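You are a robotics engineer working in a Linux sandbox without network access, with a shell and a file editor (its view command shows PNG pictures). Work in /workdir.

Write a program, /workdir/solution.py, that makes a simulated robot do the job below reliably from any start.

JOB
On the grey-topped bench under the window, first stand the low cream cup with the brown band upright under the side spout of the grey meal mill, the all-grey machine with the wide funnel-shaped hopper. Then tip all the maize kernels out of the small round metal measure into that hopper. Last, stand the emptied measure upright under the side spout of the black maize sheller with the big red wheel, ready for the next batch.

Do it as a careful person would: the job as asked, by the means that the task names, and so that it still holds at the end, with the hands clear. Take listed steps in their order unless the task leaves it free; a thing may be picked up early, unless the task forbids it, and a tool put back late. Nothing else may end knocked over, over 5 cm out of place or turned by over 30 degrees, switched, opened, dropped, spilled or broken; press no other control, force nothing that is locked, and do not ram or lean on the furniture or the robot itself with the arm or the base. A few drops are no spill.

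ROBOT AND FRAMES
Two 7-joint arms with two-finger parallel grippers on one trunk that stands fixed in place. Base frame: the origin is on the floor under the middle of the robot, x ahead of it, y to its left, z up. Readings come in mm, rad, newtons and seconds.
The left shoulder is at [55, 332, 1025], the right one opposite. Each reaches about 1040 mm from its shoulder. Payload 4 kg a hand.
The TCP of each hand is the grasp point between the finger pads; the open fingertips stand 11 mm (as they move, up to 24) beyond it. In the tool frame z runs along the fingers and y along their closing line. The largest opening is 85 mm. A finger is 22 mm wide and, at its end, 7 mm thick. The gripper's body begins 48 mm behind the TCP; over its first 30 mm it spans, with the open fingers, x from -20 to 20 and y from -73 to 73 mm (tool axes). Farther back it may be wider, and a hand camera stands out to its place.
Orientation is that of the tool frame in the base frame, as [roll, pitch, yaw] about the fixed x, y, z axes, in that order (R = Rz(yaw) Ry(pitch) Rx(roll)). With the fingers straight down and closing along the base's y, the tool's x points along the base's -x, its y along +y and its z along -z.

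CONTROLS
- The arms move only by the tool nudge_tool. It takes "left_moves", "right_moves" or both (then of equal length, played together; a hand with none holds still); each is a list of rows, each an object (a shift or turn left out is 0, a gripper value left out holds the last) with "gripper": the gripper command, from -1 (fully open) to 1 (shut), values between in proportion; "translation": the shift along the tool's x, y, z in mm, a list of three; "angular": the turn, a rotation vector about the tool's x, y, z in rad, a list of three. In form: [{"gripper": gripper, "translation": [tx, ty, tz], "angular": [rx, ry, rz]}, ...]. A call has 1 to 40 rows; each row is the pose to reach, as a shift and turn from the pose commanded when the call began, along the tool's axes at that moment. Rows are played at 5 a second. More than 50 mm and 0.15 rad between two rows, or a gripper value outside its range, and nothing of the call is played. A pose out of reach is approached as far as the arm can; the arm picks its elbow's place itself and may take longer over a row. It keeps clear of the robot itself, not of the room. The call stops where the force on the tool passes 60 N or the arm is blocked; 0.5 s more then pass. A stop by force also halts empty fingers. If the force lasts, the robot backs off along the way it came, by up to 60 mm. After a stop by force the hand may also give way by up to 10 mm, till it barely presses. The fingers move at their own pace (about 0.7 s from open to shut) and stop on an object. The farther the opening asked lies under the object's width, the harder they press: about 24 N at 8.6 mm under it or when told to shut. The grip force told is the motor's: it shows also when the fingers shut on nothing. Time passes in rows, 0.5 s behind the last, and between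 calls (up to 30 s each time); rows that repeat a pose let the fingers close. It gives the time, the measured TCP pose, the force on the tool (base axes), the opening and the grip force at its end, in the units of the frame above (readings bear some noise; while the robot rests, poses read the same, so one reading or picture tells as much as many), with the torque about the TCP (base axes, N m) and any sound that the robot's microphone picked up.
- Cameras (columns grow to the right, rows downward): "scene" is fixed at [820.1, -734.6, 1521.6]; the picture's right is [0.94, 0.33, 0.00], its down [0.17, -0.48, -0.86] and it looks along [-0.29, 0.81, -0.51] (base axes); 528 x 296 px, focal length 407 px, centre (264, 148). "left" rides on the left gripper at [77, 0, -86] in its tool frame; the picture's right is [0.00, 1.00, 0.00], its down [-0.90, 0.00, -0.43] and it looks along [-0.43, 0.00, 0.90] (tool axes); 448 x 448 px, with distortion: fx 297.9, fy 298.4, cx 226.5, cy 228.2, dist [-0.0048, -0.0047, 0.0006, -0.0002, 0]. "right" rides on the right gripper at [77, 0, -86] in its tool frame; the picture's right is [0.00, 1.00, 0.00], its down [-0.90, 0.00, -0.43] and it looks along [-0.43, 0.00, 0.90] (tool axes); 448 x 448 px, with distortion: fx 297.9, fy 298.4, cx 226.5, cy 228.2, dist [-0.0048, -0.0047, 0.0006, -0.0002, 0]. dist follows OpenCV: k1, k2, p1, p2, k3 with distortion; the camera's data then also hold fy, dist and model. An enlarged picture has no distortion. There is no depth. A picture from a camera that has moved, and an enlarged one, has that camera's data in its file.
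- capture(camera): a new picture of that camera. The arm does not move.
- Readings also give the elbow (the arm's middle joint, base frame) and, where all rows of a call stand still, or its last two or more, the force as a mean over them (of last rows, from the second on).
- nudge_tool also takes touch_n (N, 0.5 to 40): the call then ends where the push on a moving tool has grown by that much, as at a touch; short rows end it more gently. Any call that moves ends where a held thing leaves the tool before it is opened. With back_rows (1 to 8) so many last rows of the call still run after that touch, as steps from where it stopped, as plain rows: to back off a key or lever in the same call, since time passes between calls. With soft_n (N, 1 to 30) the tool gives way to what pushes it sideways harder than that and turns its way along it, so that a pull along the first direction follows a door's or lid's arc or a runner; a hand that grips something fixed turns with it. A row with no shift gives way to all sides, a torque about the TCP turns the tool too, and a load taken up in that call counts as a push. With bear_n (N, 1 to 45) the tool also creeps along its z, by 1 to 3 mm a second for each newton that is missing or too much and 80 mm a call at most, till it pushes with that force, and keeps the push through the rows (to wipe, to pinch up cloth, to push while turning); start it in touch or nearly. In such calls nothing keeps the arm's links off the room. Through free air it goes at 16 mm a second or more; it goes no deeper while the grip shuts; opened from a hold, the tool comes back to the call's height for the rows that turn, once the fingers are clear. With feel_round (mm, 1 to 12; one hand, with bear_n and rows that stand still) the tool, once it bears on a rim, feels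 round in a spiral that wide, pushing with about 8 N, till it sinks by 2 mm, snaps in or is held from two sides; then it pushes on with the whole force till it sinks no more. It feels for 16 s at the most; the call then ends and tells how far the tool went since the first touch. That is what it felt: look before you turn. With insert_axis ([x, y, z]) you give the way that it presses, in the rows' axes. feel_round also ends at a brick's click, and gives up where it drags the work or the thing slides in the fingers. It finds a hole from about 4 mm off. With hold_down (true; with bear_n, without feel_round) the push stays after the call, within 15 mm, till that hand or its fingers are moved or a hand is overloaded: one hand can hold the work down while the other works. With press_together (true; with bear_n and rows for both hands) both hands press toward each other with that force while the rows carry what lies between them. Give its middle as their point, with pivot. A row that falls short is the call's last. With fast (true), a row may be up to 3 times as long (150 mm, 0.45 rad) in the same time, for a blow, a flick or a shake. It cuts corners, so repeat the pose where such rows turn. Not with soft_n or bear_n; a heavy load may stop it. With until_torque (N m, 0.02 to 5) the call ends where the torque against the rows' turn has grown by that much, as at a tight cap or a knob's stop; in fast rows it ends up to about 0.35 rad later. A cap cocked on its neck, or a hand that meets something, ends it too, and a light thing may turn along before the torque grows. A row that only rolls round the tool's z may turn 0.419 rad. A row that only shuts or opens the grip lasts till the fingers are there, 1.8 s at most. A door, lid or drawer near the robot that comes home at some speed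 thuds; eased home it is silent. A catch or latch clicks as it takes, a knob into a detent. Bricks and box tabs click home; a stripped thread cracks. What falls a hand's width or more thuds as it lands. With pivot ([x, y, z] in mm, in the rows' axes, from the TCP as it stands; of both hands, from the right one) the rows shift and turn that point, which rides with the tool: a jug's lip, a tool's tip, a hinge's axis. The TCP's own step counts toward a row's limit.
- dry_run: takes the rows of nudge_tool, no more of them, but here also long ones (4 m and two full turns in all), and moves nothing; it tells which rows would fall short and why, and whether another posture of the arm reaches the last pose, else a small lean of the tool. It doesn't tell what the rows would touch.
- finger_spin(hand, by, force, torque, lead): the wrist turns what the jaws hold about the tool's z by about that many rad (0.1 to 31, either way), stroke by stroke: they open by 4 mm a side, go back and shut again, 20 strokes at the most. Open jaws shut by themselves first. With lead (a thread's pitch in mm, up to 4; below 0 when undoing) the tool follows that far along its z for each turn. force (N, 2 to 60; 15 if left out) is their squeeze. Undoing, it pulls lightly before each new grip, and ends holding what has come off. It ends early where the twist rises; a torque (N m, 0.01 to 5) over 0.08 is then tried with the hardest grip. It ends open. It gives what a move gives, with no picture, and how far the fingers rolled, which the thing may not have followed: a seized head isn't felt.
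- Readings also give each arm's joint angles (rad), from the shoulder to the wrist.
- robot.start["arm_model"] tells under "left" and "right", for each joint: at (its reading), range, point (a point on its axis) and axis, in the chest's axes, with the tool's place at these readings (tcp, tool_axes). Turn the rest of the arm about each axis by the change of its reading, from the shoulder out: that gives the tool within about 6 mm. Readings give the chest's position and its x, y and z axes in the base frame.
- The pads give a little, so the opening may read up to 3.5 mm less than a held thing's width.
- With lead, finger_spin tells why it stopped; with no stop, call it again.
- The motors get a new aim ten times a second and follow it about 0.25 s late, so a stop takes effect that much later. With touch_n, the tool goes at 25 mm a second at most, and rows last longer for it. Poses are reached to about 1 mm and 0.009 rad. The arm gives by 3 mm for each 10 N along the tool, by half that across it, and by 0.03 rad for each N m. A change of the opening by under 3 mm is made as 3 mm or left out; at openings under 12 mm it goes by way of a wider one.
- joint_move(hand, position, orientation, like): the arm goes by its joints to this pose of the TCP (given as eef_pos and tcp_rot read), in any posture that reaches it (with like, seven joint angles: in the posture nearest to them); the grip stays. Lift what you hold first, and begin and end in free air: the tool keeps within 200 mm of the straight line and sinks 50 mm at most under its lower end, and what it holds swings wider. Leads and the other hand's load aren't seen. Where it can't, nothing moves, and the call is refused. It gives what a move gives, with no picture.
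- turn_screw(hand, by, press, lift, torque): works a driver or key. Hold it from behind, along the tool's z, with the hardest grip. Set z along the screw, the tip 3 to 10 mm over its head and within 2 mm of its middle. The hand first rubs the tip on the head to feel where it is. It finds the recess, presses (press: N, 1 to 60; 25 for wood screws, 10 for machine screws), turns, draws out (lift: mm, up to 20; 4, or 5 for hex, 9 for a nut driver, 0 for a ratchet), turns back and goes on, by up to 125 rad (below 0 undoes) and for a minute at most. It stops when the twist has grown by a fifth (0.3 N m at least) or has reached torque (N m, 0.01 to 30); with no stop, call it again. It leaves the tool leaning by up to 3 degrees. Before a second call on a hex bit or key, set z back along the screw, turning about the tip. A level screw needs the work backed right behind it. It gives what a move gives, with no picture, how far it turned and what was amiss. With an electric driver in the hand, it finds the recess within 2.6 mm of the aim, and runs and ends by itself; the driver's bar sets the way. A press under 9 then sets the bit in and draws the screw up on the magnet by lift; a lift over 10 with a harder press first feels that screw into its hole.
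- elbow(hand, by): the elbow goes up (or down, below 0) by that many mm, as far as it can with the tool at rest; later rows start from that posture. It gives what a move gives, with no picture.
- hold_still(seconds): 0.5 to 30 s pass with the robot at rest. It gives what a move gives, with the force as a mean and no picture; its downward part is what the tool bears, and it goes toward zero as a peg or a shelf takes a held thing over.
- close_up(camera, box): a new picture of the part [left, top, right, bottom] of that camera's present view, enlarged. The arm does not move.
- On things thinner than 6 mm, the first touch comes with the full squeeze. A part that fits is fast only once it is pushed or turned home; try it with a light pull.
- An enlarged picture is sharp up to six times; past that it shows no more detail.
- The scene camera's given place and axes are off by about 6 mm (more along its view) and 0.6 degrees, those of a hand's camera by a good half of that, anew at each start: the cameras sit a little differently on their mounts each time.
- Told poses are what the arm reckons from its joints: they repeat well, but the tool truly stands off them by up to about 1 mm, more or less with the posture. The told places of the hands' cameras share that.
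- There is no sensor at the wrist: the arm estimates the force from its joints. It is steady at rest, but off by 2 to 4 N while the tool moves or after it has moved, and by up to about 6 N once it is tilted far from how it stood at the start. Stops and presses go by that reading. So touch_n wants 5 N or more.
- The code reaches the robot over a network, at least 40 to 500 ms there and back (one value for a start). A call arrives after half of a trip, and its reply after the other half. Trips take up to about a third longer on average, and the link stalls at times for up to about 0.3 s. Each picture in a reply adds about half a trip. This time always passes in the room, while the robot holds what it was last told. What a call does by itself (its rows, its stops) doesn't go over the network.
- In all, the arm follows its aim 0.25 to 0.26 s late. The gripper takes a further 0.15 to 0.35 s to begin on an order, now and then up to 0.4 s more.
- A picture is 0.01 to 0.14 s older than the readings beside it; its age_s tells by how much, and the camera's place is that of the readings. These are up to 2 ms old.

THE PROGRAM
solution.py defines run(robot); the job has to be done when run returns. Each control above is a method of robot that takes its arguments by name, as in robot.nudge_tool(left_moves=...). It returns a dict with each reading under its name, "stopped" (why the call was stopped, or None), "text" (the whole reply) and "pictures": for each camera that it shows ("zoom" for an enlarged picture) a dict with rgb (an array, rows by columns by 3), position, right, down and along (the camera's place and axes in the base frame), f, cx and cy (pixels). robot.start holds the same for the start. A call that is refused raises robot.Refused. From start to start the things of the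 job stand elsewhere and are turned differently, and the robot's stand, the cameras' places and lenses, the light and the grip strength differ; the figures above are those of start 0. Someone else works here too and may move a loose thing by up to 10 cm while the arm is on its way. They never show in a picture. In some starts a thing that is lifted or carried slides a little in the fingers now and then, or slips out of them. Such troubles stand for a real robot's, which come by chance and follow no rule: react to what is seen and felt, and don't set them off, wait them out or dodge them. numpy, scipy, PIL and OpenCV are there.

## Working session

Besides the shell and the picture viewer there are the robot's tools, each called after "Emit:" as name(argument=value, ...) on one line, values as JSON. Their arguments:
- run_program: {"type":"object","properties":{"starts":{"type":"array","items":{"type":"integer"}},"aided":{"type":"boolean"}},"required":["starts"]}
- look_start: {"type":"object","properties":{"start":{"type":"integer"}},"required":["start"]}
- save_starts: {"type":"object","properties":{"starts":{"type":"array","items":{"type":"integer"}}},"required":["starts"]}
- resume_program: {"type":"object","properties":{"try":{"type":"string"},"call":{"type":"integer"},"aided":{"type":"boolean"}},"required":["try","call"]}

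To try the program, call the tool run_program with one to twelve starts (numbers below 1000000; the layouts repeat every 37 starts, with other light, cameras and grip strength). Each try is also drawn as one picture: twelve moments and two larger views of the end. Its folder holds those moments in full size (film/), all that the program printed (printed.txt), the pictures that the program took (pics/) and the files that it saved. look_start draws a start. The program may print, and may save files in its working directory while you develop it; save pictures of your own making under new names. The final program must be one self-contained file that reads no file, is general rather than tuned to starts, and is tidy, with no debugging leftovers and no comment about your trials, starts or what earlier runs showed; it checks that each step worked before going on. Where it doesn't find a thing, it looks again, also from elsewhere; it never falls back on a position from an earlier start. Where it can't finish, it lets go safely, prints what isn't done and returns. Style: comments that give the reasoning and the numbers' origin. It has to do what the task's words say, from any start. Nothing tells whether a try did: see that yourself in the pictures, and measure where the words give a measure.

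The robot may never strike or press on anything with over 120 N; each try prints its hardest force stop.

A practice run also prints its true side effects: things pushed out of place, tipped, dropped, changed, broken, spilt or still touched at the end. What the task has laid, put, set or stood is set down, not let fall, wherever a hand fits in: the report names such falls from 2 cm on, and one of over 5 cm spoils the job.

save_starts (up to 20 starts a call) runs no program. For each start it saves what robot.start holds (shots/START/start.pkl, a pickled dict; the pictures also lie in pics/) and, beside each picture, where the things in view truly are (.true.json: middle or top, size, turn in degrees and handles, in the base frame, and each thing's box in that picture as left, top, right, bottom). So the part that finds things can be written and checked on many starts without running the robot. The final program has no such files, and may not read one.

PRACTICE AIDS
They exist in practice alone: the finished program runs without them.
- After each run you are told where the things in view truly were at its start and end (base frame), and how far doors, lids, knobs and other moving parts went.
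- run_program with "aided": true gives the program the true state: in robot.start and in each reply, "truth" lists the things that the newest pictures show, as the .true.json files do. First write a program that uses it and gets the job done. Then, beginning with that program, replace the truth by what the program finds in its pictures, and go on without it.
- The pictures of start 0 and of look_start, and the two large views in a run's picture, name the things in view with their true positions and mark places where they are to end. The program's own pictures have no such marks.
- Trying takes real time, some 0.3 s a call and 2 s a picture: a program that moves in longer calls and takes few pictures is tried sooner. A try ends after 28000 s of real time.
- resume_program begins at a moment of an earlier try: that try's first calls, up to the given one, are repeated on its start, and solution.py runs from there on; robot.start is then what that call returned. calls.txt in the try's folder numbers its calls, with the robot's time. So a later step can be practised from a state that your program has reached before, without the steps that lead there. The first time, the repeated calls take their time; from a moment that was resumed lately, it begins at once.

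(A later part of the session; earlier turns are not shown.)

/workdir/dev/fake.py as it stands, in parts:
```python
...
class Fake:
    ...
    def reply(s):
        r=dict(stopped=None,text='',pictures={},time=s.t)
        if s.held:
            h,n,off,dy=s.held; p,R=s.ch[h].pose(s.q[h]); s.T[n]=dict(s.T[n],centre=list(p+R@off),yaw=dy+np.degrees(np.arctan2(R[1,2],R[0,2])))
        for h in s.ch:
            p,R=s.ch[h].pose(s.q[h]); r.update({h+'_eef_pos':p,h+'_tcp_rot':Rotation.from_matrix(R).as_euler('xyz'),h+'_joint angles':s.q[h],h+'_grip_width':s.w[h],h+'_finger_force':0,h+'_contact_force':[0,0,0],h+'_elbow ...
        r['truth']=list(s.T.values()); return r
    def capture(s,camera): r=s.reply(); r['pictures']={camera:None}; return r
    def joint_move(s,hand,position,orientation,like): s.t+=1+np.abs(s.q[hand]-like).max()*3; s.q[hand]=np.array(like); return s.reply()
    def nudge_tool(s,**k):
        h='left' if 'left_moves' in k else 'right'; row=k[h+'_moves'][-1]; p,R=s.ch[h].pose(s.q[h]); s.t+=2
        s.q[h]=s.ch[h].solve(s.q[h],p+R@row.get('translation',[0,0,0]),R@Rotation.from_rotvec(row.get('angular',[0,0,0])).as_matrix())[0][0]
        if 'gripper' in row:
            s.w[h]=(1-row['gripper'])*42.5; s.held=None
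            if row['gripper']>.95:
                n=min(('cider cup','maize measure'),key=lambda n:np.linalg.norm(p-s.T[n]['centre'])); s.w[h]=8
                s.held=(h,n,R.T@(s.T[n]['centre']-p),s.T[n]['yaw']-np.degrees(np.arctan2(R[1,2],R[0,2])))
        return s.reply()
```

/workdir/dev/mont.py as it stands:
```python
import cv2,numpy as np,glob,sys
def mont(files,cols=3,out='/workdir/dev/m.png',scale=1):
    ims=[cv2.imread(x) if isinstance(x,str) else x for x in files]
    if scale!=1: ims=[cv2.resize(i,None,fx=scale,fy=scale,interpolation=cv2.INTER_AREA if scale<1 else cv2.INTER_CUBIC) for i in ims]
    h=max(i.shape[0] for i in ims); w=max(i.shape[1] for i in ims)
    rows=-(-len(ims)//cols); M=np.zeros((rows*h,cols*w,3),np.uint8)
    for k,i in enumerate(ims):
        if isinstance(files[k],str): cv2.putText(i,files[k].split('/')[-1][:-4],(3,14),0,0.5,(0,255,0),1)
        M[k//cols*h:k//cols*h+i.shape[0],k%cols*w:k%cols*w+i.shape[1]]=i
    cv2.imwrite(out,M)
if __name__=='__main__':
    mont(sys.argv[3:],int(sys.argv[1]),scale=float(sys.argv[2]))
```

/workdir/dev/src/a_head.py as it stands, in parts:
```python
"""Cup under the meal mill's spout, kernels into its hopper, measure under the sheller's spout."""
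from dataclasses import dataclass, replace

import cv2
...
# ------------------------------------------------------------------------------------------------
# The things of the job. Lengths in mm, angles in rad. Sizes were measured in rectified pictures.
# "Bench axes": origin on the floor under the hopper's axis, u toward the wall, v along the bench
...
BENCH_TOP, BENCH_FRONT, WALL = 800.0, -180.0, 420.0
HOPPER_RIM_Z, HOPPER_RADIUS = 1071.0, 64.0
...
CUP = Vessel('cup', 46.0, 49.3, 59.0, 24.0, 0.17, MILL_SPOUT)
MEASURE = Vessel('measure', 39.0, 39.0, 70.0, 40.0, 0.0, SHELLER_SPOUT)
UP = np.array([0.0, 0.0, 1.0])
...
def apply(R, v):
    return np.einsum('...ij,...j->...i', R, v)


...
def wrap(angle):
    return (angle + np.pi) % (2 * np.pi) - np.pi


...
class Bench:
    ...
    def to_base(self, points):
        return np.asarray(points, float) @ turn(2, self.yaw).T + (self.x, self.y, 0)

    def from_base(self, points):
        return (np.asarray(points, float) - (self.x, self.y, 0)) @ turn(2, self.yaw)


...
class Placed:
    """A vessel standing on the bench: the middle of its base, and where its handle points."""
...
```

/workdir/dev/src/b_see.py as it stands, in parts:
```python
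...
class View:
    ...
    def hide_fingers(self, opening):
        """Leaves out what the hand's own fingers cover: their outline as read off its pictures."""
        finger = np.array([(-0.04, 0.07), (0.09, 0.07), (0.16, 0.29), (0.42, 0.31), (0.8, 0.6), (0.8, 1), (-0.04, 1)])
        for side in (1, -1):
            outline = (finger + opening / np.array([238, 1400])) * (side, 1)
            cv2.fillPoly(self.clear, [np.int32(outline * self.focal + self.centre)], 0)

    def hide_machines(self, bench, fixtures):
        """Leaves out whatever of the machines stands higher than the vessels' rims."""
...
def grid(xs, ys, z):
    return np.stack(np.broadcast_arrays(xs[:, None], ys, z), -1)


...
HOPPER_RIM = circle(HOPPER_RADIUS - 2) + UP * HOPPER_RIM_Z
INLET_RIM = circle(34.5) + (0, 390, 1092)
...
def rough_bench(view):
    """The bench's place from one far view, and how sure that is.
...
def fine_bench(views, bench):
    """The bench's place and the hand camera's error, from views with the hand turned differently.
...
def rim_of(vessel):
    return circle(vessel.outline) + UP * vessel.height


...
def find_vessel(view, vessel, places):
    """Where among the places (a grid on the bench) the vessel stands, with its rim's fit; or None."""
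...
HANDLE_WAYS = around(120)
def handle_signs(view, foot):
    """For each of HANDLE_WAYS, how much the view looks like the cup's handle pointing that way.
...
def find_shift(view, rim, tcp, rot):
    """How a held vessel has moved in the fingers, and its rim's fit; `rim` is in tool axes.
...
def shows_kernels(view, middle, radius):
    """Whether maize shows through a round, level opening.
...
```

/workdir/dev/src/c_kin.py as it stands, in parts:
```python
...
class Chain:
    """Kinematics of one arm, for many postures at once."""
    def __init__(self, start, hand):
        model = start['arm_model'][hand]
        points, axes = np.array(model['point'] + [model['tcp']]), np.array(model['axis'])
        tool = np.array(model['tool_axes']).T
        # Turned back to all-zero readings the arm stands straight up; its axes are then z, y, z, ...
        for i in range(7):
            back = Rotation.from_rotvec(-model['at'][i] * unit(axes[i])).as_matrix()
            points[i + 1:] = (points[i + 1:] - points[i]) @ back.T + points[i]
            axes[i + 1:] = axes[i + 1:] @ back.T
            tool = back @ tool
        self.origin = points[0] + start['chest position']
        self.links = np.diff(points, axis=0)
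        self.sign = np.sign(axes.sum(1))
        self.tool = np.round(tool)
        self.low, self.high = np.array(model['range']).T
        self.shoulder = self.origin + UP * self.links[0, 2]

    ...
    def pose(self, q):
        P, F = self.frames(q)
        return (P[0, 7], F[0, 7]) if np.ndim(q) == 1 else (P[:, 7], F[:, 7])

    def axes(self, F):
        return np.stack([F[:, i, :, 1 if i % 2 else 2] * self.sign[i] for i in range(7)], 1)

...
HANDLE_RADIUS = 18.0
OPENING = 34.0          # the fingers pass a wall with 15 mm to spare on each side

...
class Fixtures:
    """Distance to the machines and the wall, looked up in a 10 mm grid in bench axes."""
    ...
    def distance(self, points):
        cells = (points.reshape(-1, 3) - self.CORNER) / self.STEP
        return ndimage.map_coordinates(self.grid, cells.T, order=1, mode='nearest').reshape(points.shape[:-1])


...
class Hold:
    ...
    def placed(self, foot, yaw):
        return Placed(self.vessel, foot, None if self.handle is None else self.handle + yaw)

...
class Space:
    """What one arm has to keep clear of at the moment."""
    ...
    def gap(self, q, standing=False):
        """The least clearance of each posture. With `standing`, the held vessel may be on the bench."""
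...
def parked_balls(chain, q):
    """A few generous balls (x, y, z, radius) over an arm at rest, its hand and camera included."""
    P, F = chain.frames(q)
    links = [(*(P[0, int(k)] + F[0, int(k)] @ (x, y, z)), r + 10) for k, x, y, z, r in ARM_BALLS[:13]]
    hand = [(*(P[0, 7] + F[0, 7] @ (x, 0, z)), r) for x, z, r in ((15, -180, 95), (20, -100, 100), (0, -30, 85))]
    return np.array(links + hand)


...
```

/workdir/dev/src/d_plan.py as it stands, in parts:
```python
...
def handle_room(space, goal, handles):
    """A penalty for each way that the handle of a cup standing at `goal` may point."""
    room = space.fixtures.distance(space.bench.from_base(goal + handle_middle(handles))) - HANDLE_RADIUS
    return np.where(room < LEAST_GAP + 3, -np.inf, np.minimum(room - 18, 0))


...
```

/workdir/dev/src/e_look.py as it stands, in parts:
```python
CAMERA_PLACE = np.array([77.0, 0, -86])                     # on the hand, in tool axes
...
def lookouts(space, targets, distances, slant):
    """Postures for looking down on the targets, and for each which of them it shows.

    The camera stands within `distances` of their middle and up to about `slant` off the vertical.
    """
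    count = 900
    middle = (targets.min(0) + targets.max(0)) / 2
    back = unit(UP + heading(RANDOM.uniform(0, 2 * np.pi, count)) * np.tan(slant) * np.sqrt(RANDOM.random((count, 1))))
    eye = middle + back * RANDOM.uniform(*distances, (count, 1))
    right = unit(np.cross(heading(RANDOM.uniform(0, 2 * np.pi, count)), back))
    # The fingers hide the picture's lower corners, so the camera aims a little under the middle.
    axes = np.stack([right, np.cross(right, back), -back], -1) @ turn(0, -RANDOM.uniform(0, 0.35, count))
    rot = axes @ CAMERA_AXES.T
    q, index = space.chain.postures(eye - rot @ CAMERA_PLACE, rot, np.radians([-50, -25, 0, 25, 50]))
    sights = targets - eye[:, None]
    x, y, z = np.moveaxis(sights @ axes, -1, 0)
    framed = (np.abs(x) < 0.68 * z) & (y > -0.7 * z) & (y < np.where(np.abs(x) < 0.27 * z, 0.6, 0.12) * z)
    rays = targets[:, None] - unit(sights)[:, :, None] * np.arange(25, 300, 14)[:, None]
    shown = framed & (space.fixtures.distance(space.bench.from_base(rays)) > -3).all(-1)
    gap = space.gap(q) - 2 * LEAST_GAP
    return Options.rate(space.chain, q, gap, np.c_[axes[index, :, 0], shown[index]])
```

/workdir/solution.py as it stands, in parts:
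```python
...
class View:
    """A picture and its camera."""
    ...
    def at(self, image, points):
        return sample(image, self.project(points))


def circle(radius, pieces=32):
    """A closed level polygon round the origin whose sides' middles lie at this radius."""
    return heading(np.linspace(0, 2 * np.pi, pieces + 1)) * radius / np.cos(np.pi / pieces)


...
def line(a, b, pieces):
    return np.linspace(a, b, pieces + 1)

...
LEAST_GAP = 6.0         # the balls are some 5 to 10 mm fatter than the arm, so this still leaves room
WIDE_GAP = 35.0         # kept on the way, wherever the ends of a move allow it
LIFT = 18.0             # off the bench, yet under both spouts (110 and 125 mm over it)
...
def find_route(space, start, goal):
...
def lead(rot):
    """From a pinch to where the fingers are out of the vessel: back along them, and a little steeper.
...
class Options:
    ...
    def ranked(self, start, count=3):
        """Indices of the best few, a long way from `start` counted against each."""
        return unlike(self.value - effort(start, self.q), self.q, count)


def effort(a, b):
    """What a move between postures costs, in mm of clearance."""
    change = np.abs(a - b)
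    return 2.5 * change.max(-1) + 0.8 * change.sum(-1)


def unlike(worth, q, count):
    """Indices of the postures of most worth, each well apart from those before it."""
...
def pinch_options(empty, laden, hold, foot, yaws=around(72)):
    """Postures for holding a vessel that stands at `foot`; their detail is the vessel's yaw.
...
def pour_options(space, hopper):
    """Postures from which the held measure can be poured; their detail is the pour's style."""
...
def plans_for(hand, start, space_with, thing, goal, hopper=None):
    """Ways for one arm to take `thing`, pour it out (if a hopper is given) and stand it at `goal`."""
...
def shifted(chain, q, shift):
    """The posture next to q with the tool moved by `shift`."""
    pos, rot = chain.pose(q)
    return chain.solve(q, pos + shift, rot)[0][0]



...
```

```bash
cd /workdir/dev; python3 - <<'E'
p='src/e_look.py'; s=open(p).read()
s=s.replace('"""Postures for looking down on the targets, and for each which of them it shows.','"""Postures for looking down on the targets; their detail is the share of them that each shows.')
s=s.replace("np.c_[axes[index, :, 0], shown[index]])","shown.mean(1)[index])")
open(p,'w').write(s)
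E
cat > src/f_job.py <<'E'


# ------------------------------------------------------------------------------------------------
# Doing the job
# ------------------------------------------------------------------------------------------------
class Setback(Exception):
    """A step didn't go as planned; looking again and planning anew may mend it."""


class Arm:
    """One arm with its hand and the hand's camera."""

    def __init__(self, robot, hand):
        self.robot, self.hand, self.chain = robot, hand, Chain(robot.start, hand)
        self.read(robot.start)
        self.home = self.q
        self.hold = None
        self.camera_error = None

    def read(self, reply):
        self.q = np.array(reply[f'{self.hand}_joint angles'])
        self.pos = np.array(reply[f'{self.hand}_eef_pos'])
        self.rot = Rotation.from_euler('xyz', reply[f'{self.hand}_tcp_rot']).as_matrix()
        self.opening = reply[f'{self.hand}_grip_width']

    def check(self, reply, may_touch=False):
        self.read(reply)
        if self.hold is not None and not self.grips():
            raise Setback(f'the {self.hold.vessel.name} has slipped out of the fingers')
        if reply['stopped'] and not may_touch:
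            raise Setback(reply['stopped'])
        return reply['stopped'] is not None

    def grips(self):
        """Whether there is a wall between the shut fingers: it keeps them 4 to 13 mm apart."""
        return 2 < self.opening < 18

    def go(self, q):
        pos, rot = self.chain.pose(q)
        self.check(self.robot.joint_move(hand=self.hand, position=pos.tolist(), like=q.tolist(),
                                         orientation=Rotation.from_matrix(rot).as_euler('xyz').tolist()))
        if np.abs(self.q - q).max() > 0.35:
            raise Setback('the arm took another posture than the planned one')

    def slide(self, shift, step=12, touch=None):
        """Moves the tool in a straight line. With `touch` it stops at that force, and tells if it did."""
        rows = np.linspace(0, shift @ self.rot, int(np.linalg.norm(shift) / step) + 2)[1:]
        moves = {f'{self.hand}_moves': [{'translation': row.tolist()} for row in rows]}
        limit = {} if touch is None else {'touch_n': touch}
        return self.check(self.robot.nudge_tool(**moves, **limit), may_touch=touch is not None)

    def grip(self, opening):
        self.read(self.robot.nudge_tool(**{f'{self.hand}_moves': [{'gripper': 1 - 2 * opening / FULL_OPENING}]}))

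    def picture(self):
        return self.robot.capture(camera=self.hand)['pictures'][self.hand]

    def held_at(self):
        """Where the middle of the held vessel's base is."""
        return self.pos + self.rot @ self.hold.foot


# In bench axes: where a vessel might stand, the open stretch behind the machines, and more to look at.
BENCH_PLACES = grid(np.arange(-150, 392, 4.0), np.arange(-250, 620, 4.0), BENCH_TOP)
OPEN_STRETCH = grid(np.linspace(60, 360, 4), np.linspace(30, 450, 4), BENCH_TOP + 65).reshape(-1, 3)
PATCHES = np.array([(u, v, BENCH_TOP) for u, v in ((270, 120), (200, -120), (-20, 130), (200, 480), (-40, -130))])
NEARBY = grid(np.arange(-21, 22, 3.0), np.arange(-21, 22, 3.0), 0.0)
SURE_FIT, LIKELY_FIT = 0.62, 0.38       # a rim anywhere (clutter reaches 0.58), and a rim where one is expected
CLOSE_ENOUGH = 16.0                     # from a spout's axis; the narrower vessel's mouth reaches 39 mm from its own


class Job:
    def __init__(self, robot):
        self.robot, self.fixtures = robot, Fixtures()
        self.arms = {hand: Arm(robot, hand) for hand in ('left', 'right')}
        self.arm = None                 # the arm at work; the other stays where it started
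        self.bench = None
        self.things = {}                # each vessel as it was last seen or set down
        self.doubted = {CUP, MEASURE}   # those that have to be seen before the job goes on
        self.plan = None
        self.poured = False

    # -- Moving ------------------------------------------------------------------------------------
    def space(self, arm, loose, hold=None):
        other = next(other for other in self.arms.values() if other is not arm)
        return Space(arm.chain, self.fixtures, self.bench, loose, parked_balls(other.chain, other.home), hold)

    def others(self, vessel):
        return [thing for thing in self.things.values() if thing.vessel is not vessel]

    def travel(self, goals):
        """Takes the arm to the first of these postures to which there is a free way; returns its index."""
        arm = self.arm
        if arm.hold is None and abs(arm.opening - OPENING) > 5:
            arm.grip(OPENING)
        space = self.space(arm, self.others(arm.hold and arm.hold.vessel), arm.hold)
        # Until a hand's camera has seen the bench, its place may be 40 mm off.
        measured = any(each.camera_error is not None for each in self.arms.values())
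        for index, goal in enumerate(goals):
            way = find_route(space, arm.q, goal, WIDE_GAP if measured else WIDE_GAP + 40)
            if way is not None:
                for q in way:
                    arm.go(q)
                return index
        raise Setback('there is no free way for the arm')

    def use(self, hand):
        if self.arm is not None and self.arm.hand != hand:
            self.travel([self.arm.home])
        self.arm = self.arms[hand]
        if self.arm.camera_error is None:
            self.survey()

    # -- Looking -----------------------------------------------------------------------------------
    def view(self, picture=None):
        view = View(picture or self.arm.picture(), self.arm.camera_error)
        view.hide_fingers(self.arm.opening)
        view.hide_machines(self.bench, self.fixtures)
        return view

    def look_at(self, targets, distances, slant, earlier):
        """A picture of the targets, taken from another place and with another turn than the earlier ones."""
        arm = self.arm
        options = lookouts(self.space(arm, self.others(None)), targets, distances, slant)
        pos, rot = arm.chain.pose(options.q)
        worth = options.value - effort(arm.q, options.q) + 150 * options.detail
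        for picture in earlier:
            apart = np.linalg.norm(pos + rot @ CAMERA_PLACE - picture['position'], axis=1)
            worth -= 40 * np.maximum(rot[:, :, 1] @ picture['right'], -0.3) + 30 * np.maximum(1 - apart / 200, 0)
        self.travel(options.q[unlike(worth, options.q, 3)])
        arm.grip(FULL_OPENING)
        return arm.picture()

    def find_bench(self):
        """The bench's rough place from the scene camera; failing that, from the raised hands as well."""
        bench, score = rough_bench(View(self.robot.capture(camera='scene')['pictures']['scene']))
        if score < 2.4:     # the bench scores 2.5 to 4, chance likenesses up to 2.35
            for arm in self.arms.values():
                arm.slide(UP * (1330 - arm.pos[2]), step=30)
                arm.home = arm.q
            pictures = [self.robot.capture(camera=name)['pictures'][name] for name in ('scene', 'left', 'right')]
            bench, score = max((rough_bench(View(picture)) for picture in pictures), key=lambda pair: pair[1])
        self.bench = bench

    def survey(self):
        """Two views of the bench fix its place and the camera's error, and mostly show both vessels."""
        front = [(BENCH_FRONT, v, BENCH_TOP) for v in (100, 250)]
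        targets = self.bench.to_base(np.r_[HOPPER_RIM[::4] + 5 * UP, INLET_RIM[::4] + 5 * UP, OPEN_STRETCH, front])
        pictures = []
        for slant in (0.45, 0.7):
            pictures.append(self.look_at(targets, (480, 620), slant, pictures))
        views = [View(picture) for picture in pictures]
        for view in views:
            view.hide_fingers(FULL_OPENING)
        bench, error, fit = fine_bench(views, self.bench)
        if fit < 0.3:
            raise Setback('the mill and the sheller are not where they seemed to be')
        self.bench, self.arm.camera_error = bench, error
        for picture in pictures:
            self.note(self.view(picture))

    def note(self, view):
        """Takes the doubted vessels' places from a view, as far as it shows them."""
        for vessel in list(self.doubted):
            last = self.things.get(vessel)
            fit, foot = find_vessel(view, vessel, self.bench.to_base(BENCH_PLACES))
            if fit < SURE_FIT:
                fit, foot = (0, None) if last is None else find_vessel(view, vessel, last.foot + NEARBY)
                if fit < (SURE_FIT + LIKELY_FIT) / 2:
                    continue
            thing = Placed(vessel, foot)
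            if vessel is CUP:
                signs = handle_signs(view, foot)
                if signs.max() > 0.45:      # the handle gives 0.5 to 0.9, other things up to 0.4
                    thing.handle = HANDLE_WAYS[signs.argmax()]
                elif last is not None and np.linalg.norm(foot - last.foot) < 15:
                    thing.handle = last.handle
            elif shows_kernels(view, foot + UP * vessel.height, vessel.radius):
                self.poured = False
            self.things[vessel] = thing
            if vessel is MEASURE or thing.handle is not None:
                self.doubted.remove(vessel)

    def search(self):
        """Looks for a doubted vessel: from several sides where it was last, then all over the bench."""
        vessel, pictures = CUP if CUP in self.doubted else MEASURE, []
        middles = [None] * 3 + list(self.bench.to_base(PATCHES)) + [None]
        rings = np.concatenate([circle(radius, 8)[1:] for radius in (40, 55, 130)]) + UP * vessel.height
        for middle in middles:
            if middle is None and vessel not in self.things:
                continue
            targets = rings + (self.things[vessel].foot if middle is None else middle)
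            targets = targets[self.fixtures.distance(self.bench.from_base(targets)) > 5]
            pictures.append(self.look_at(targets, (280, 480), 0.85, pictures[-2:] if middle is None else []))
            self.note(self.view(pictures[-1]))
            if vessel not in self.doubted:
                return
        self.use('left' if self.arm.hand == 'right' else 'right')
        raise Setback(f'the {vessel.name} is not to be seen standing on the bench')

    def look_at_hold(self):
        """Corrects the hold by how far the vessel has slid or swung in the fingers; returns the change."""
        arm, taken = self.arm, self.plan.hold
        rim = rim_of(taken.vessel) @ taken.axes.T + taken.foot
        shift, swing, fit = find_shift(self.view(), rim, arm.pos, arm.rot)
        if fit < 0.42:      # too much of the rim is hidden to tell
            return 0
        # A swing is 10 degrees at most; the vessel is carried on as it is, and only its middle is put right.
        middle = taken.foot + taken.axes[:, 2] * taken.vessel.height / 2
        before, arm.hold = arm.hold, replace(taken, foot=taken.foot + swing.apply(middle) + shift - middle)
        return np.linalg.norm(arm.hold.foot - before.foot)

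    # -- Choosing ----------------------------------------------------------------------------------
    def goal(self, vessel):
        return self.bench.to_base((*vessel.spout, BENCH_TOP))

    def hopper(self):
        return self.bench.to_base(UP * HOPPER_RIM_Z)

    def in_place(self, vessel):
        return vessel in self.things and np.linalg.norm(self.things[vessel].foot - self.goal(vessel)) < CLOSE_ENOUGH

    def plans(self, thing, loose, aside=None):
        """Workable plans, best first, for a vessel's step of the job, or for standing it `aside`."""
        pour = thing.vessel is MEASURE and aside is None and not self.poured
        goal, plans = self.goal(thing.vessel) if aside is None else aside, []
        for hand, arm in self.arms.items():
            plans += plans_for(hand, arm.q, partial(self.space, arm, loose), thing, goal, self.hopper() if pour else None)
        for plan in sorted(plans, key=lambda plan: -plan.value - 5 * (plan.hand == self.arm.hand))[:6]:
            arm = self.arms[plan.hand]
            first, last = (shifted(arm.chain, plan.stops[k], LIFT * UP) for k in (0, -1))
            stops = [first, *plan.stops[1:-1], last]
            if all(find_route(self.space(arm, loose, plan.hold), a, b) for a, b in zip(stops, stops[1:])):
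                yield plan

    def free_places(self, loose):
        """Places on the open bench with room all round, those in the gap between the machines first."""
        places = grid(np.arange(40, 301, 65.0), np.arange(-70, 321, 65.0), BENCH_TOP).reshape(-1, 3)
        places = places[self.fixtures.distance(places + 50 * UP) > 90]
        places = self.bench.to_base(places[np.argsort(np.linalg.norm(places[:, :2] - (150, 125), axis=1))])
        return [place for place in places if all(np.linalg.norm(place - thing.foot) > 150 for thing in loose)]

    def choose(self, vessel):
        """The next move for this vessel's step of the job.

        A hold that can take it from a tight place may not fit under the spout, or the other vessel may be
        in the way. Then one of them is first stood aside, where a direct plan is known to follow.
        """
        thing, (other,) = self.things[vessel], self.others(vessel)
        for plan in self.plans(thing, [other]):
            return plan
        if not self.in_place(other.vessel) and any(self.plans(thing, [])):
            for place in self.free_places([thing, other]):
                if any(self.plans(thing, [replace(other, foot=place)])):
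                    for plan in self.plans(other, [thing], place):
                        return plan
        for place in self.free_places([other])[:8]:
            for plan in islice(self.plans(thing, [other], place), 2):
                if any(self.plans(plan.result, [other])):
                    return plan
        raise Setback(f'neither arm can take the {vessel.name} to its place')

    # -- Handling ----------------------------------------------------------------------------------
    def pick(self):
        """Pinches the planned vessel's wall and lifts it, after a last look from just above its rim."""
        arm, hold, q = self.arm, self.plan.hold, self.plan.stops[0]
        vessel, (pos, rot) = hold.vessel, arm.chain.pose(q)
        self.travel([shifted(arm.chain, q, lead(rot))])
        planned = pos + rot @ hold.foot
        fit, foot = find_vessel(self.view(), vessel, planned + NEARBY)
        if fit < LIKELY_FIT:
            raise Setback(f'the {vessel.name} is no longer where it stood')
        self.things[vessel].foot = foot
        pos = pos + foot - planned
        if self.space(arm, self.others(vessel)).gap(shifted(arm.chain, q, foot - planned))[0] < LEAST_GAP - 3:
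            raise Setback(f'the {vessel.name} stands where this hold has no room')
        arm.slide(pos + lead(rot) - arm.pos)
        if arm.slide(pos - arm.pos, touch=10):
            raise Setback(f'the fingers met something on their way round the wall of the {vessel.name}')
        arm.grip(0)
        if not arm.grips():
            arm.grip(OPENING)
            raise Setback(f'the fingers missed the wall of the {vessel.name}')
        arm.hold = hold
        arm.slide(LIFT * UP)
        self.look_at_hold()

    def pour(self):
        """Tips the held measure out over the hopper, rights it, and looks whether it is empty."""
        arm = self.arm
        for again in (False, True):
            options = pour_options(self.space(arm, self.others(MEASURE), arm.hold), self.hopper())
            best = options.ranked(arm.q)
            steps = options.detail[best[self.travel(options.q[best])]]
            if again or self.look_at_hold() < 5:
                break
        reached = 0
        try:
            for reached, q in enumerate(steps[1:], 1):
                arm.go(q)
            arm.check(self.robot.hold_still(seconds=1))
        finally:
            for q in steps[:reached:2][::-1]:
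                arm.go(q)
        self.look_at_hold()
        self.poured = not shows_kernels(self.view(), arm.held_at() + UP * MEASURE.height, MEASURE.radius)
        if not self.poured:
            raise Setback('kernels are left in the measure')

    def place(self, goal):
        """Carries the held vessel to `goal`, lowers it till it stands, lets go, and looks at it."""
        arm, vessel = self.arm, self.arm.hold.vessel
        empty = self.space(arm, self.others(vessel))
        for hold in (arm.hold, self.plan.hold):     # the second, should the first leave the hand no room
            options = pinch_options(empty, self.space(arm, empty.loose, hold), hold, goal)
            if hold.handle is not None:
                options.value += handle_room(empty, goal, hold.handle + options.detail)
            best = options.ranked(arm.q)
            if best:
                break
        arm.hold = hold
        reached = self.travel([shifted(arm.chain, q, LIFT * UP) for q in options.q[best]])
        self.look_at_hold()
        across = (goal - arm.held_at()) * (1, 1, 0)
        if empty.gap(shifted(arm.chain, arm.q, across - LIFT * UP))[0] > LEAST_GAP - 2:
            arm.slide(across)
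        self.let_go(options.detail[best[reached]])
        fit, foot = find_vessel(self.view(), vessel, self.things[vessel].foot + NEARBY)
        if fit < LIKELY_FIT:
            self.doubted.add(vessel)
        else:
            self.things[vessel].foot = foot

    def let_go(self, yaw):
        """Lowers the held vessel onto the bench by touch, opens the fingers and draws them out."""
        arm = self.arm
        # The force reading drifts by some newtons, so a touch well above the bench is tried again, harder.
        for touch in (6, 10):
            arm.slide(UP * (BENCH_TOP - 10 - arm.held_at()[2]), step=4, touch=touch)
            if arm.held_at()[2] < BENCH_TOP + 12:
                break
        else:
            raise Setback(f'the {arm.hold.vessel.name} met something above the bench')
        self.things[arm.hold.vessel] = arm.hold.placed(on_bench(arm.held_at()), yaw)
        arm.hold = None
        arm.grip(OPENING)
        arm.slide(lead(arm.rot))

    def set_aside(self):
        """Stands the held vessel on the nearest free place that the arm can reach."""
        places = self.free_places(self.others(self.arm.hold.vessel))
        for place in sorted(places, key=lambda place: np.linalg.norm(place - self.arm.held_at())):
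            if self.arm.hold is not None:
                with suppress(Setback, self.robot.Refused):
                    self.place(place)

    def recover(self):
        """After a setback: finds out whether the vessel is still held, and if not, gets the hand clear."""
        arm = self.arm
        if arm.hold is not None:
            arm.grip(0)
            if arm.grips():
                return
            self.things[arm.hold.vessel] = Placed(arm.hold.vessel, on_bench(arm.held_at()))
            arm.hold = None
        self.doubted |= {vessel for vessel in (CUP, MEASURE) if not self.in_place(vessel)}
        if arm.pos[2] < BENCH_TOP + 90:
            ways = np.array([lead(arm.rot), 30 * UP])
            gaps = self.space(arm, []).gap(np.array([shifted(arm.chain, arm.q, way) for way in ways]))
            arm.slide(ways[0] if gaps[0] > min(gaps[1], LEAST_GAP) else ways[1], touch=20)

    # -- The order of things -------------------------------------------------------------------------
    def undone(self):
        """The steps of the job that aren't known to be done, in their order."""
        steps = {'stand the cup under the spout of the mill': self.in_place(CUP) and CUP not in self.doubted,
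                 'tip the kernels into the hopper': self.poured,
                 'stand the measure under the spout of the sheller':
                     self.in_place(MEASURE) and MEASURE not in self.doubted}
        return [step for step, done in steps.items() if not done]

    def advance(self):
        """Does the next thing that is due."""
        if self.bench is None or self.arm.camera_error is None:
            self.find_bench()
            middle = self.bench.to_base(OPEN_STRETCH.mean(0))
            self.use(min(self.arms, key=lambda hand: np.linalg.norm(self.arms[hand].chain.shoulder - middle)))
        elif self.arm.hold is not None:
            if len(self.plan.stops) == 3 and not self.poured:
                self.pour()
            self.place(self.plan.result.foot)
        elif self.doubted:
            self.search()
        else:
            self.plan = self.choose(MEASURE if self.in_place(CUP) else CUP)
            self.use(self.plan.hand)
            self.pick()


def on_bench(point):
    return np.array([*point[:2], BENCH_TOP])


def run(robot):
    job, setbacks, checked = Job(robot), 0, False
    for _ in range(60):
        try:
            if job.undone():
                checked = False
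                job.advance()
            elif not checked:
                # Withdrawing or a helper may have moved something, so both vessels get a last look.
                job.doubted = {CUP, MEASURE}
                while job.doubted:
                    job.search()
                checked = True
            else:
                job.travel([job.arm.home])
                print('The job is done.')
                return
        except (Setback, robot.Refused) as trouble:
            print(f'Setback: {trouble}.')
            setbacks += 1
            with suppress(Setback, robot.Refused):
                job.recover()
                if job.arm.hold is not None and setbacks % 3 == 0:
                    job.set_aside()
            if setbacks == 12:
                break
    print('Not done: ' + '; '.join(job.undone()))
E
python3 - <<'E'
p='/workdir/dev/src/a_head.py'; s=open(p).read()
s=s.replace("from dataclasses import dataclass, replace\n","from contextlib import suppress\nfrom dataclasses import dataclass, replace\nfrom functools import partial\nfrom itertools import islice\n")
open(p,'w').write(s)
p='/workdir/dev/src/c_kin.py'; s=open(p).read()
s=s.replace("OPENING = 34.0 ","FULL_OPENING = 85.0\nOPENING = 34.0 ")
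open(p,'w').write(s)
E
cat > src/z_debug.py <<'E'


import time as _time
def _wrap(cls,name,after):
    f=getattr(cls,name)
    def g(self,*a,**k):
        t=_time.time(); r=f(self,*a,**k); after(self,a,r,_time.time()-t); return r
    setattr(cls,name,g)
def _b(j,p): return np.round(j.bench.from_base(p)[:2]).astype(int).tolist()
def _things(j): return {t.vessel.name:(_b(j,t.foot),None if t.handle is None else int(np.degrees(wrap(t.handle-j.bench.yaw)))) for t in j.things.values()}
_T=[0]
_wrap(Arm,'read',lambda s,a,r,t:_T.__setitem__(0,a[0].get('time',0)))
def _p(*a): print(f'{_T[0]:4.0f}',*a)
_wrap(Job,'survey',lambda s,a,r,t:_p('survey',s.arm.hand,np.round([s.bench.x,s.bench.y,np.degrees(s.bench.yaw)],1),np.round(s.arm.camera_error[:3],1),_things(s),[v.name for v in s.doubted]))
_wrap(Job,'search',lambda s,a,r,t:_p('search',_things(s),[v.name for v in s.doubted]))
_wrap(Job,'choose',lambda s,a,r,t:_p('choose',r.hold.vessel.name,r.hand,'lean',round(np.degrees(np.arccos(-r.hold.axes[2,2]))),'to',_b(s,r.result.foot),'val',round(r.value),f'{t:.0f}s'))
_wrap(Job,'look_at_hold',lambda s,a,r,t:_p('  hold',np.round(s.arm.hold.foot-s.plan.hold.foot).astype(int),'w',s.arm.opening,'' if r else 'unseen'))
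_wrap(Job,'pick',lambda s,a,r,t:_p('picked',_things(s)))
_wrap(Job,'place',lambda s,a,r,t:_p('placed',_things(s),[v.name for v in s.doubted]))
E
cat > build.sh <<'E'
#!/bin/bash
cd /workdir/dev; cat src/[a-f]_*.py $1 > ../solution.py; python3 -m py_compile ../solution.py && wc -l ../solution.py
E
chmod +x build.sh; ./build.sh src/z_debug.py; cat fake.py t2.py
```

```text
1395 ../solution.py
"""Kinematic stand-in for planning tests."""
from common import *
import sys
from scipy.spatial.transform import Rotation
class Fake:
    class Refused(Exception): pass
    def __init__(s,n,ns):
        s.start=start(n); s.T=truth(n); s.start['truth']=list(s.T.values()); s.ns=ns
        s.ch={h:ns['Chain'](s.start,h) for h in('left','right')}; s.q={h:np.array(s.start[h+'_joint angles']) for h in s.ch}; s.w={h:85 for h in s.ch}; s.held=None; s.t=0
    def reply(s):
        r=dict(stopped=None,text='',pictures={},time=s.t)
        if s.held:
            h,n,off,dy=s.held; p,R=s.ch[h].pose(s.q[h]); s.T[n]=dict(s.T[n],centre=list(p+R@off),yaw=dy+np.degrees(np.arctan2(R[1,2],R[0,2])))
        for h in s.ch:
            p,R=s.ch[h].pose(s.q[h]); r.update({h+'_eef_pos':p,h+'_tcp_rot':Rotation.from_matrix(R).as_euler('xyz'),h+'_joint angles':s.q[h],h+'_grip_width':s.w[h],h+'_finger_force':0,h+'_contact_force':[0,0,0],h+'_elbow':s.ch[h].frames(s.q[h])[0][0,3]})
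        r['truth']=list(s.T.values()); return r
    def capture(s,camera): r=s.reply(); r['pictures']={camera:None}; return r
    def joint_move(s,hand,position,orientation,like): s.t+=1+np.abs(s.q[hand]-like).max()*3; s.q[hand]=np.array(like); return s.reply()
    def nudge_tool(s,**k):
        h='left' if 'left_moves' in k else 'right'; row=k[h+'_moves'][-1]; p,R=s.ch[h].pose(s.q[h]); s.t+=2
        s.q[h]=s.ch[h].solve(s.q[h],p+R@row.get('translation',[0,0,0]),R@Rotation.from_rotvec(row.get('angular',[0,0,0])).as_matrix())[0][0]
        if 'gripper' in row:
            s.w[h]=(1-row['gripper'])*42.5; s.held=None
            if row['gripper']>.95:
                n=min(('cider cup','maize measure'),key=lambda n:np.linalg.norm(p-s.T[n]['centre'])); s.w[h]=8
                s.held=(h,n,R.T@(s.T[n]['centre']-p),s.T[n]['yaw']-np.degrees(np.arctan2(R[1,2],R[0,2])))
        return s.reply()
import os; os.environ['OMP_NUM_THREADS']=os.environ['OPENBLAS_NUM_THREADS']='1'
from fake import *
import io,contextlib,re,time,traceback
from multiprocessing import Pool
def one(n):
    ns={'__name__':'__main__'}; exec(open('../solution.py').read().replace("pickle.dump(s.data, open('data.pkl', 'wb'))","pass"),ns)
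    b=io.StringIO(); f=Fake(n,ns); t=time.time(); err=''
    with contextlib.redirect_stdout(b):
        try: ns['run'](f)
        except Exception as e: err='FAIL '+repr(e)[:50]
    o=b.getvalue()
    return f"{n} {err} cpu{time.time()-t:.0f} T{f.t:.0f} "+'; '.join(re.findall(r'^(?:cup|measure) (.*) tot',o,re.M))+' R '+' '.join(f'{a}/{float(b):.0f}s/{c}' for a,b,c in re.findall(r'route (\d+) pts, ([\d.]+)s, joint ([\d.]+)',o))
if __name__=='__main__':
    for l in Pool(2).imap(one,range(37)): print(l,flush=True)
```

Emit:
run_program(starts=[2,13])

```text
start 2: the program ran to its end; ended at 173 s after 92 calls; force stops 0; side effects: none; picture: runs/012_start2/film.png
truly, at the start (base frame, mm): cider cup middle [706.0, -3.0, 829.0], turned 141.0 degrees; meal mill cup spot top [650.0, -268.0, 800.0], turned -90.0 degrees; maize measure middle [917.0, -9.0, 835.0], turned -123.0 degrees; meal mill hopper middle [650.0, -150.0, 1029.0], turned -90.0 degrees; sheller cup spot top [650.0, 100.0, 800.0], turned -90.0 degrees; sheller crank middle [588.0, 240.0, 945.0], turned to -0.0 degrees (shut 0.0, open 360.0); sausage filler crank middle [528.0, -450.0, 862.0], turned to 0.0 degrees (shut 0.0, open 360.0); meal mill crank middle [545.0, -150.0, 875.0], turned to 0.0 degrees (shut 0.0, open 360.0)
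truly, at the end (base frame, mm): cider cup middle [641.0, -262.0, 829.0], turned 148.0 degrees; meal mill cup spot top [650.0, -268.0, 800.0], turned -90.0 degrees; maize measure middle [654.0, 101.0, 835.0], turned -80.0 degrees; meal mill hopper middle [650.0, -150.0, 1029.0], turned -90.0 degrees; sheller cup spot top [650.0, 100.0, 800.0], turned -90.0 degrees; sheller crank middle [588.0, 240.0, 945.0], turned to -0.0 degrees (shut 0.0, open 360.0); sausage filler crank middle [528.0, -450.0, 862.0], turned to 0.0 degrees (shut 0.0, open 360.0); meal mill crank middle [545.0, -150.0, 875.0], turned to 0.0 degrees (shut 0.0, open 360.0)
truly, parts that move: sheller crank turns from 0 (shut) to 360 (open) degrees: -0 at the start, -0 to -0 on the way, -0 at the end; sausage filler crank turns from 0 (shut) to 360 (open) degrees: 0 at the start, 0 to 0 on the way, 0 at the end; meal mill crank turns from 0 (shut) to 360 (open) degrees: 0 at the start, 0 to 0 on the way, 0 at the end; separator milk cock turns from 0 (shut) to 30 (open) degrees: -0 at the start, -0 to -0 on the way, -0 at the end
  34 survey left [ 649.4 -149.1    0. ] [-1.5  1.  -1. ] {'measure': ([265, 142], None), 'cup': ([66, 139], 140)} []
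  34 choose cup left lean 63 to [0, -118] val 45 3s
  60   hold [ 0 -2  1] w 8.8 
  60 picked {'measure': ([265, 142], None), 'cup': ([66, 138], 140)}
  71   hold [-1 -2  0] w 8.8 
  78 placed {'measure': ([265, 142], None), 'cup': ([2, -119], 150)} []
  78 choose measure left lean 56 to [0, 250] val 67 6s
 102   hold [ 1 -1 -1] w 8.4 
 102 picked {'measure': ([268, 141], None), 'cup': ([2, -119], 150)}
 109   hold [ 2 -1 -1] w 8.4 
 134   hold [5 0 3] w 7.6 
 144   hold [ 5 -1  3] w 7.2 
 150 placed {'measure': ([3, 251], None), 'cup': ([2, -119], 150)} []
 158 search {'measure': ([4, 249], None), 'cup': ([0, -119], 149)} []
The job is done.

start 13: the program ran to its end; ended at 243 s after 117 calls; force stops 0; side effects: none; picture: runs/012_start13/film.png
truly, at the start (base frame, mm): cider cup middle [441.0, 702.0, 829.0], turned 132.0 degrees; meal mill cup spot top [578.0, 412.0, 800.0], turned -45.0 degrees; maize measure middle [669.0, 815.0, 835.0], turned -169.0 degrees; meal mill hopper middle [495.0, 495.0, 1029.0], turned -45.0 degrees; sheller cup spot top [318.0, 672.0, 800.0], turned -45.0 degrees; sheller crank middle [175.0, 727.0, 945.0], turned to -0.0 degrees (shut 0.0, open 360.0); meal mill crank middle [420.0, 420.0, 875.0], turned to 0.0 degrees (shut 0.0, open 360.0)
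truly, at the end (base frame, mm): cider cup middle [589.0, 405.0, 829.0], turned -10.0 degrees; maize measure middle [314.0, 674.0, 835.0], turned -32.0 degrees; meal mill hopper middle [495.0, 495.0, 1029.0], turned -45.0 degrees; sheller crank middle [175.0, 727.0, 945.0], turned to -0.0 degrees (shut 0.0, open 360.0); meal mill crank middle [420.0, 420.0, 875.0], turned to 0.0 degrees (shut 0.0, open 360.0)
truly, parts that move: sheller crank turns from 0 (shut) to 360 (open) degrees: -0 at the start, -0 to -0 on the way, -0 at the end; meal mill crank turns from 0 (shut) to 360 (open) degrees: 0 at the start, 0 to 0 on the way, 0 at the end; sausage filler crank turns from 0 (shut) to 360 (open) degrees: 0 at the start, 0 to 0 on the way, 0 at the end
  33 survey left [492.4 494.3  44.7] [-2.3 -4.3 -5.7] {'cup': ([108, 172], 87), 'measure': ([352, 104], None)} []
  33 choose cup left lean 63 to [0, -118] val 31 2s
  59   hold [0 0 0] w 3.7 unseen
  59 picked {'cup': ([110, 170], 87), 'measure': ([352, 104], None)}
Setback: the cup has slipped out of the fingers.
  75 search {'cup': ([-72, -169], -59), 'measure': ([352, 104], None)} ['measure']
  85 search {'cup': ([-72, -169], -59), 'measure': ([351, 103], None)} []
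  85 choose cup left lean 63 to [0, -118] val 53 4s
 108   hold [-1  2  4] w 7.5 
 108 picked {'cup': ([-71, -168], -59), 'measure': ([351, 103], None)}
 110   hold [-1  2  4] w 6.5 unseen
 118 placed {'cup': ([-3, -122], -49), 'measure': ([351, 103], None)} []
 118 choose measure left lean 56 to [0, 250] val 55 4s
 146   hold [ 2  0 -2] w 9.2 
 146 picked {'cup': ([-3, -122], -49), 'measure': ([351, 104], None)}
 156   hold [6 1 0] w 9.2 
 189   hold [ 5  1 -1] w 9.2 
 201   hold [4 0 1] w 8.5 
 208 placed {'cup': ([-3, -122], -49), 'measure': ([0, 253], None)} []
 220 search {'cup': ([-4, -121], -53), 'measure': ([0, 253], None)} ['measure']
 230 search {'cup': ([-4, -121], -53), 'measure': ([0, 252], None)} []
The job is done.
```

View /workdir/runs/012_start13/film.png

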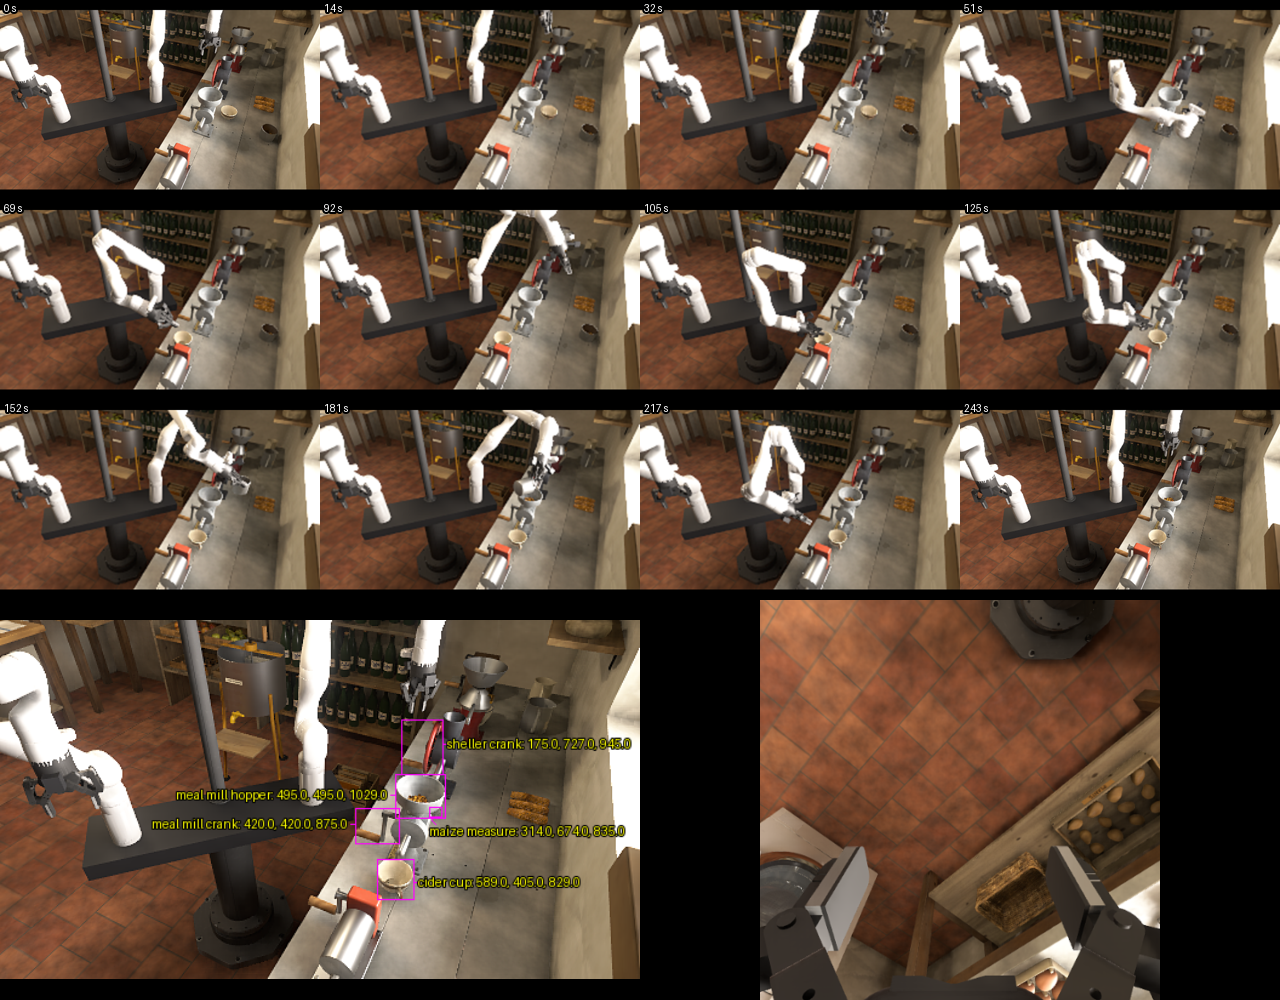

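```bash
cd /workdir/runs/012_start13; sed -n 1,45p calls.txt | cut -c1-150; ls pics | head -30
```

```text
1 1.9 s capture
2 5.0 s nudge_tool
3 8.1 s joint_move
4 11.2 s joint_move
5 14.3 s joint_move
6 17.4 s joint_move
7 18.6 s joint_move
8 20.5 s nudge_tool
9 21.0 s capture
10 23.1 s nudge_tool
11 26.2 s joint_move
12 29.4 s joint_move
13 31.6 s joint_move
14 33.4 s nudge_tool
15 33.8 s capture
16 39.2 s nudge_tool
17 42.4 s joint_move
18 45.4 s joint_move
19 48.2 s joint_move
20 50.1 s joint_move
21 50.6 s capture
22 52.0 s nudge_tool
23 55.5 s nudge_tool
24 57.4 s nudge_tool
25 58.8 s nudge_tool
26 59.3 s capture
27 63.5 s joint_move
28 65.7 s joint_move
29 67.6 s joint_move
30 68.7 s nudge_tool
31 70.8 s nudge_tool
32 73.1 s joint_move
33 75.1 s nudge_tool
34 75.5 s capture
35 78.0 s nudge_tool
36 80.9 s joint_move
37 83.1 s joint_move
38 85.0 s nudge_tool
39 85.5 s capture
40 91.5 s nudge_tool
41 94.7 s joint_move
42 97.9 s joint_move
43 99.3 s joint_move
44 99.8 s capture
45 101.2 s nudge_tool
000_left.json
000_left.png
000_right.json
000_right.png
000_scene.json
000_scene.png
001_scene.json
001_scene.png
012_left.json
012_left.png
020_left.json
020_left.png
028_left.json
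028_left.png
035_left.json
035_left.png
046_left.json
046_left.png
052_left.json
052_left.png
059_left.json
059_left.png
065_left.json
065_left.png
068_left.json
068_left.png
074_left.json
074_left.png
083_left.json
083_left.png
```

```bash
cd /workdir/runs/012_start13/pics; python3 /workdir/dev/mont.py 4 0.8 028_left.png 035_left.png 046_left.png 065_left.png; ls ../
```

```text
calls.txt
film
film.png
pics
printed.txt
solution.py
```

View /workdir/dev/m.png

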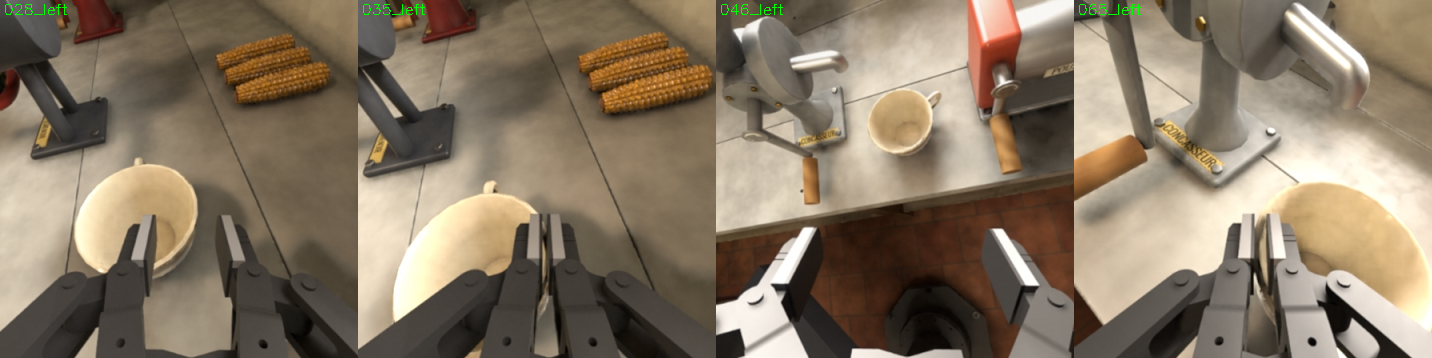

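```bash
cd /workdir/dev; cat >> src/z_debug.py <<'E'
_W=[0]
def _w(s,a,r,t):
    if s.hold is not None and abs(s.opening-_W[0])>0.6: _p('    w',_W[0],'>',s.opening,'z',round(s.held_at()[2]-800))
    _W[0]=s.opening
_wrap(Arm,'read',_w)
E
sed -i "s/^_wrap(Job,'pick'.*//; s/_p('  hold',np.round(s.arm.hold.foot-s.plan.hold.foot).astype(int),'w',s.arm.opening,'' if r else 'unseen')/(r==0 or r>3) and _p('  hold',np.round(s.arm.hold.foot-s.plan.hold.foot).astype(int),'' if r else 'unseen')/" src/z_debug.py; ./build.sh src/z_debug.py
```

```text
1400 ../solution.py
```

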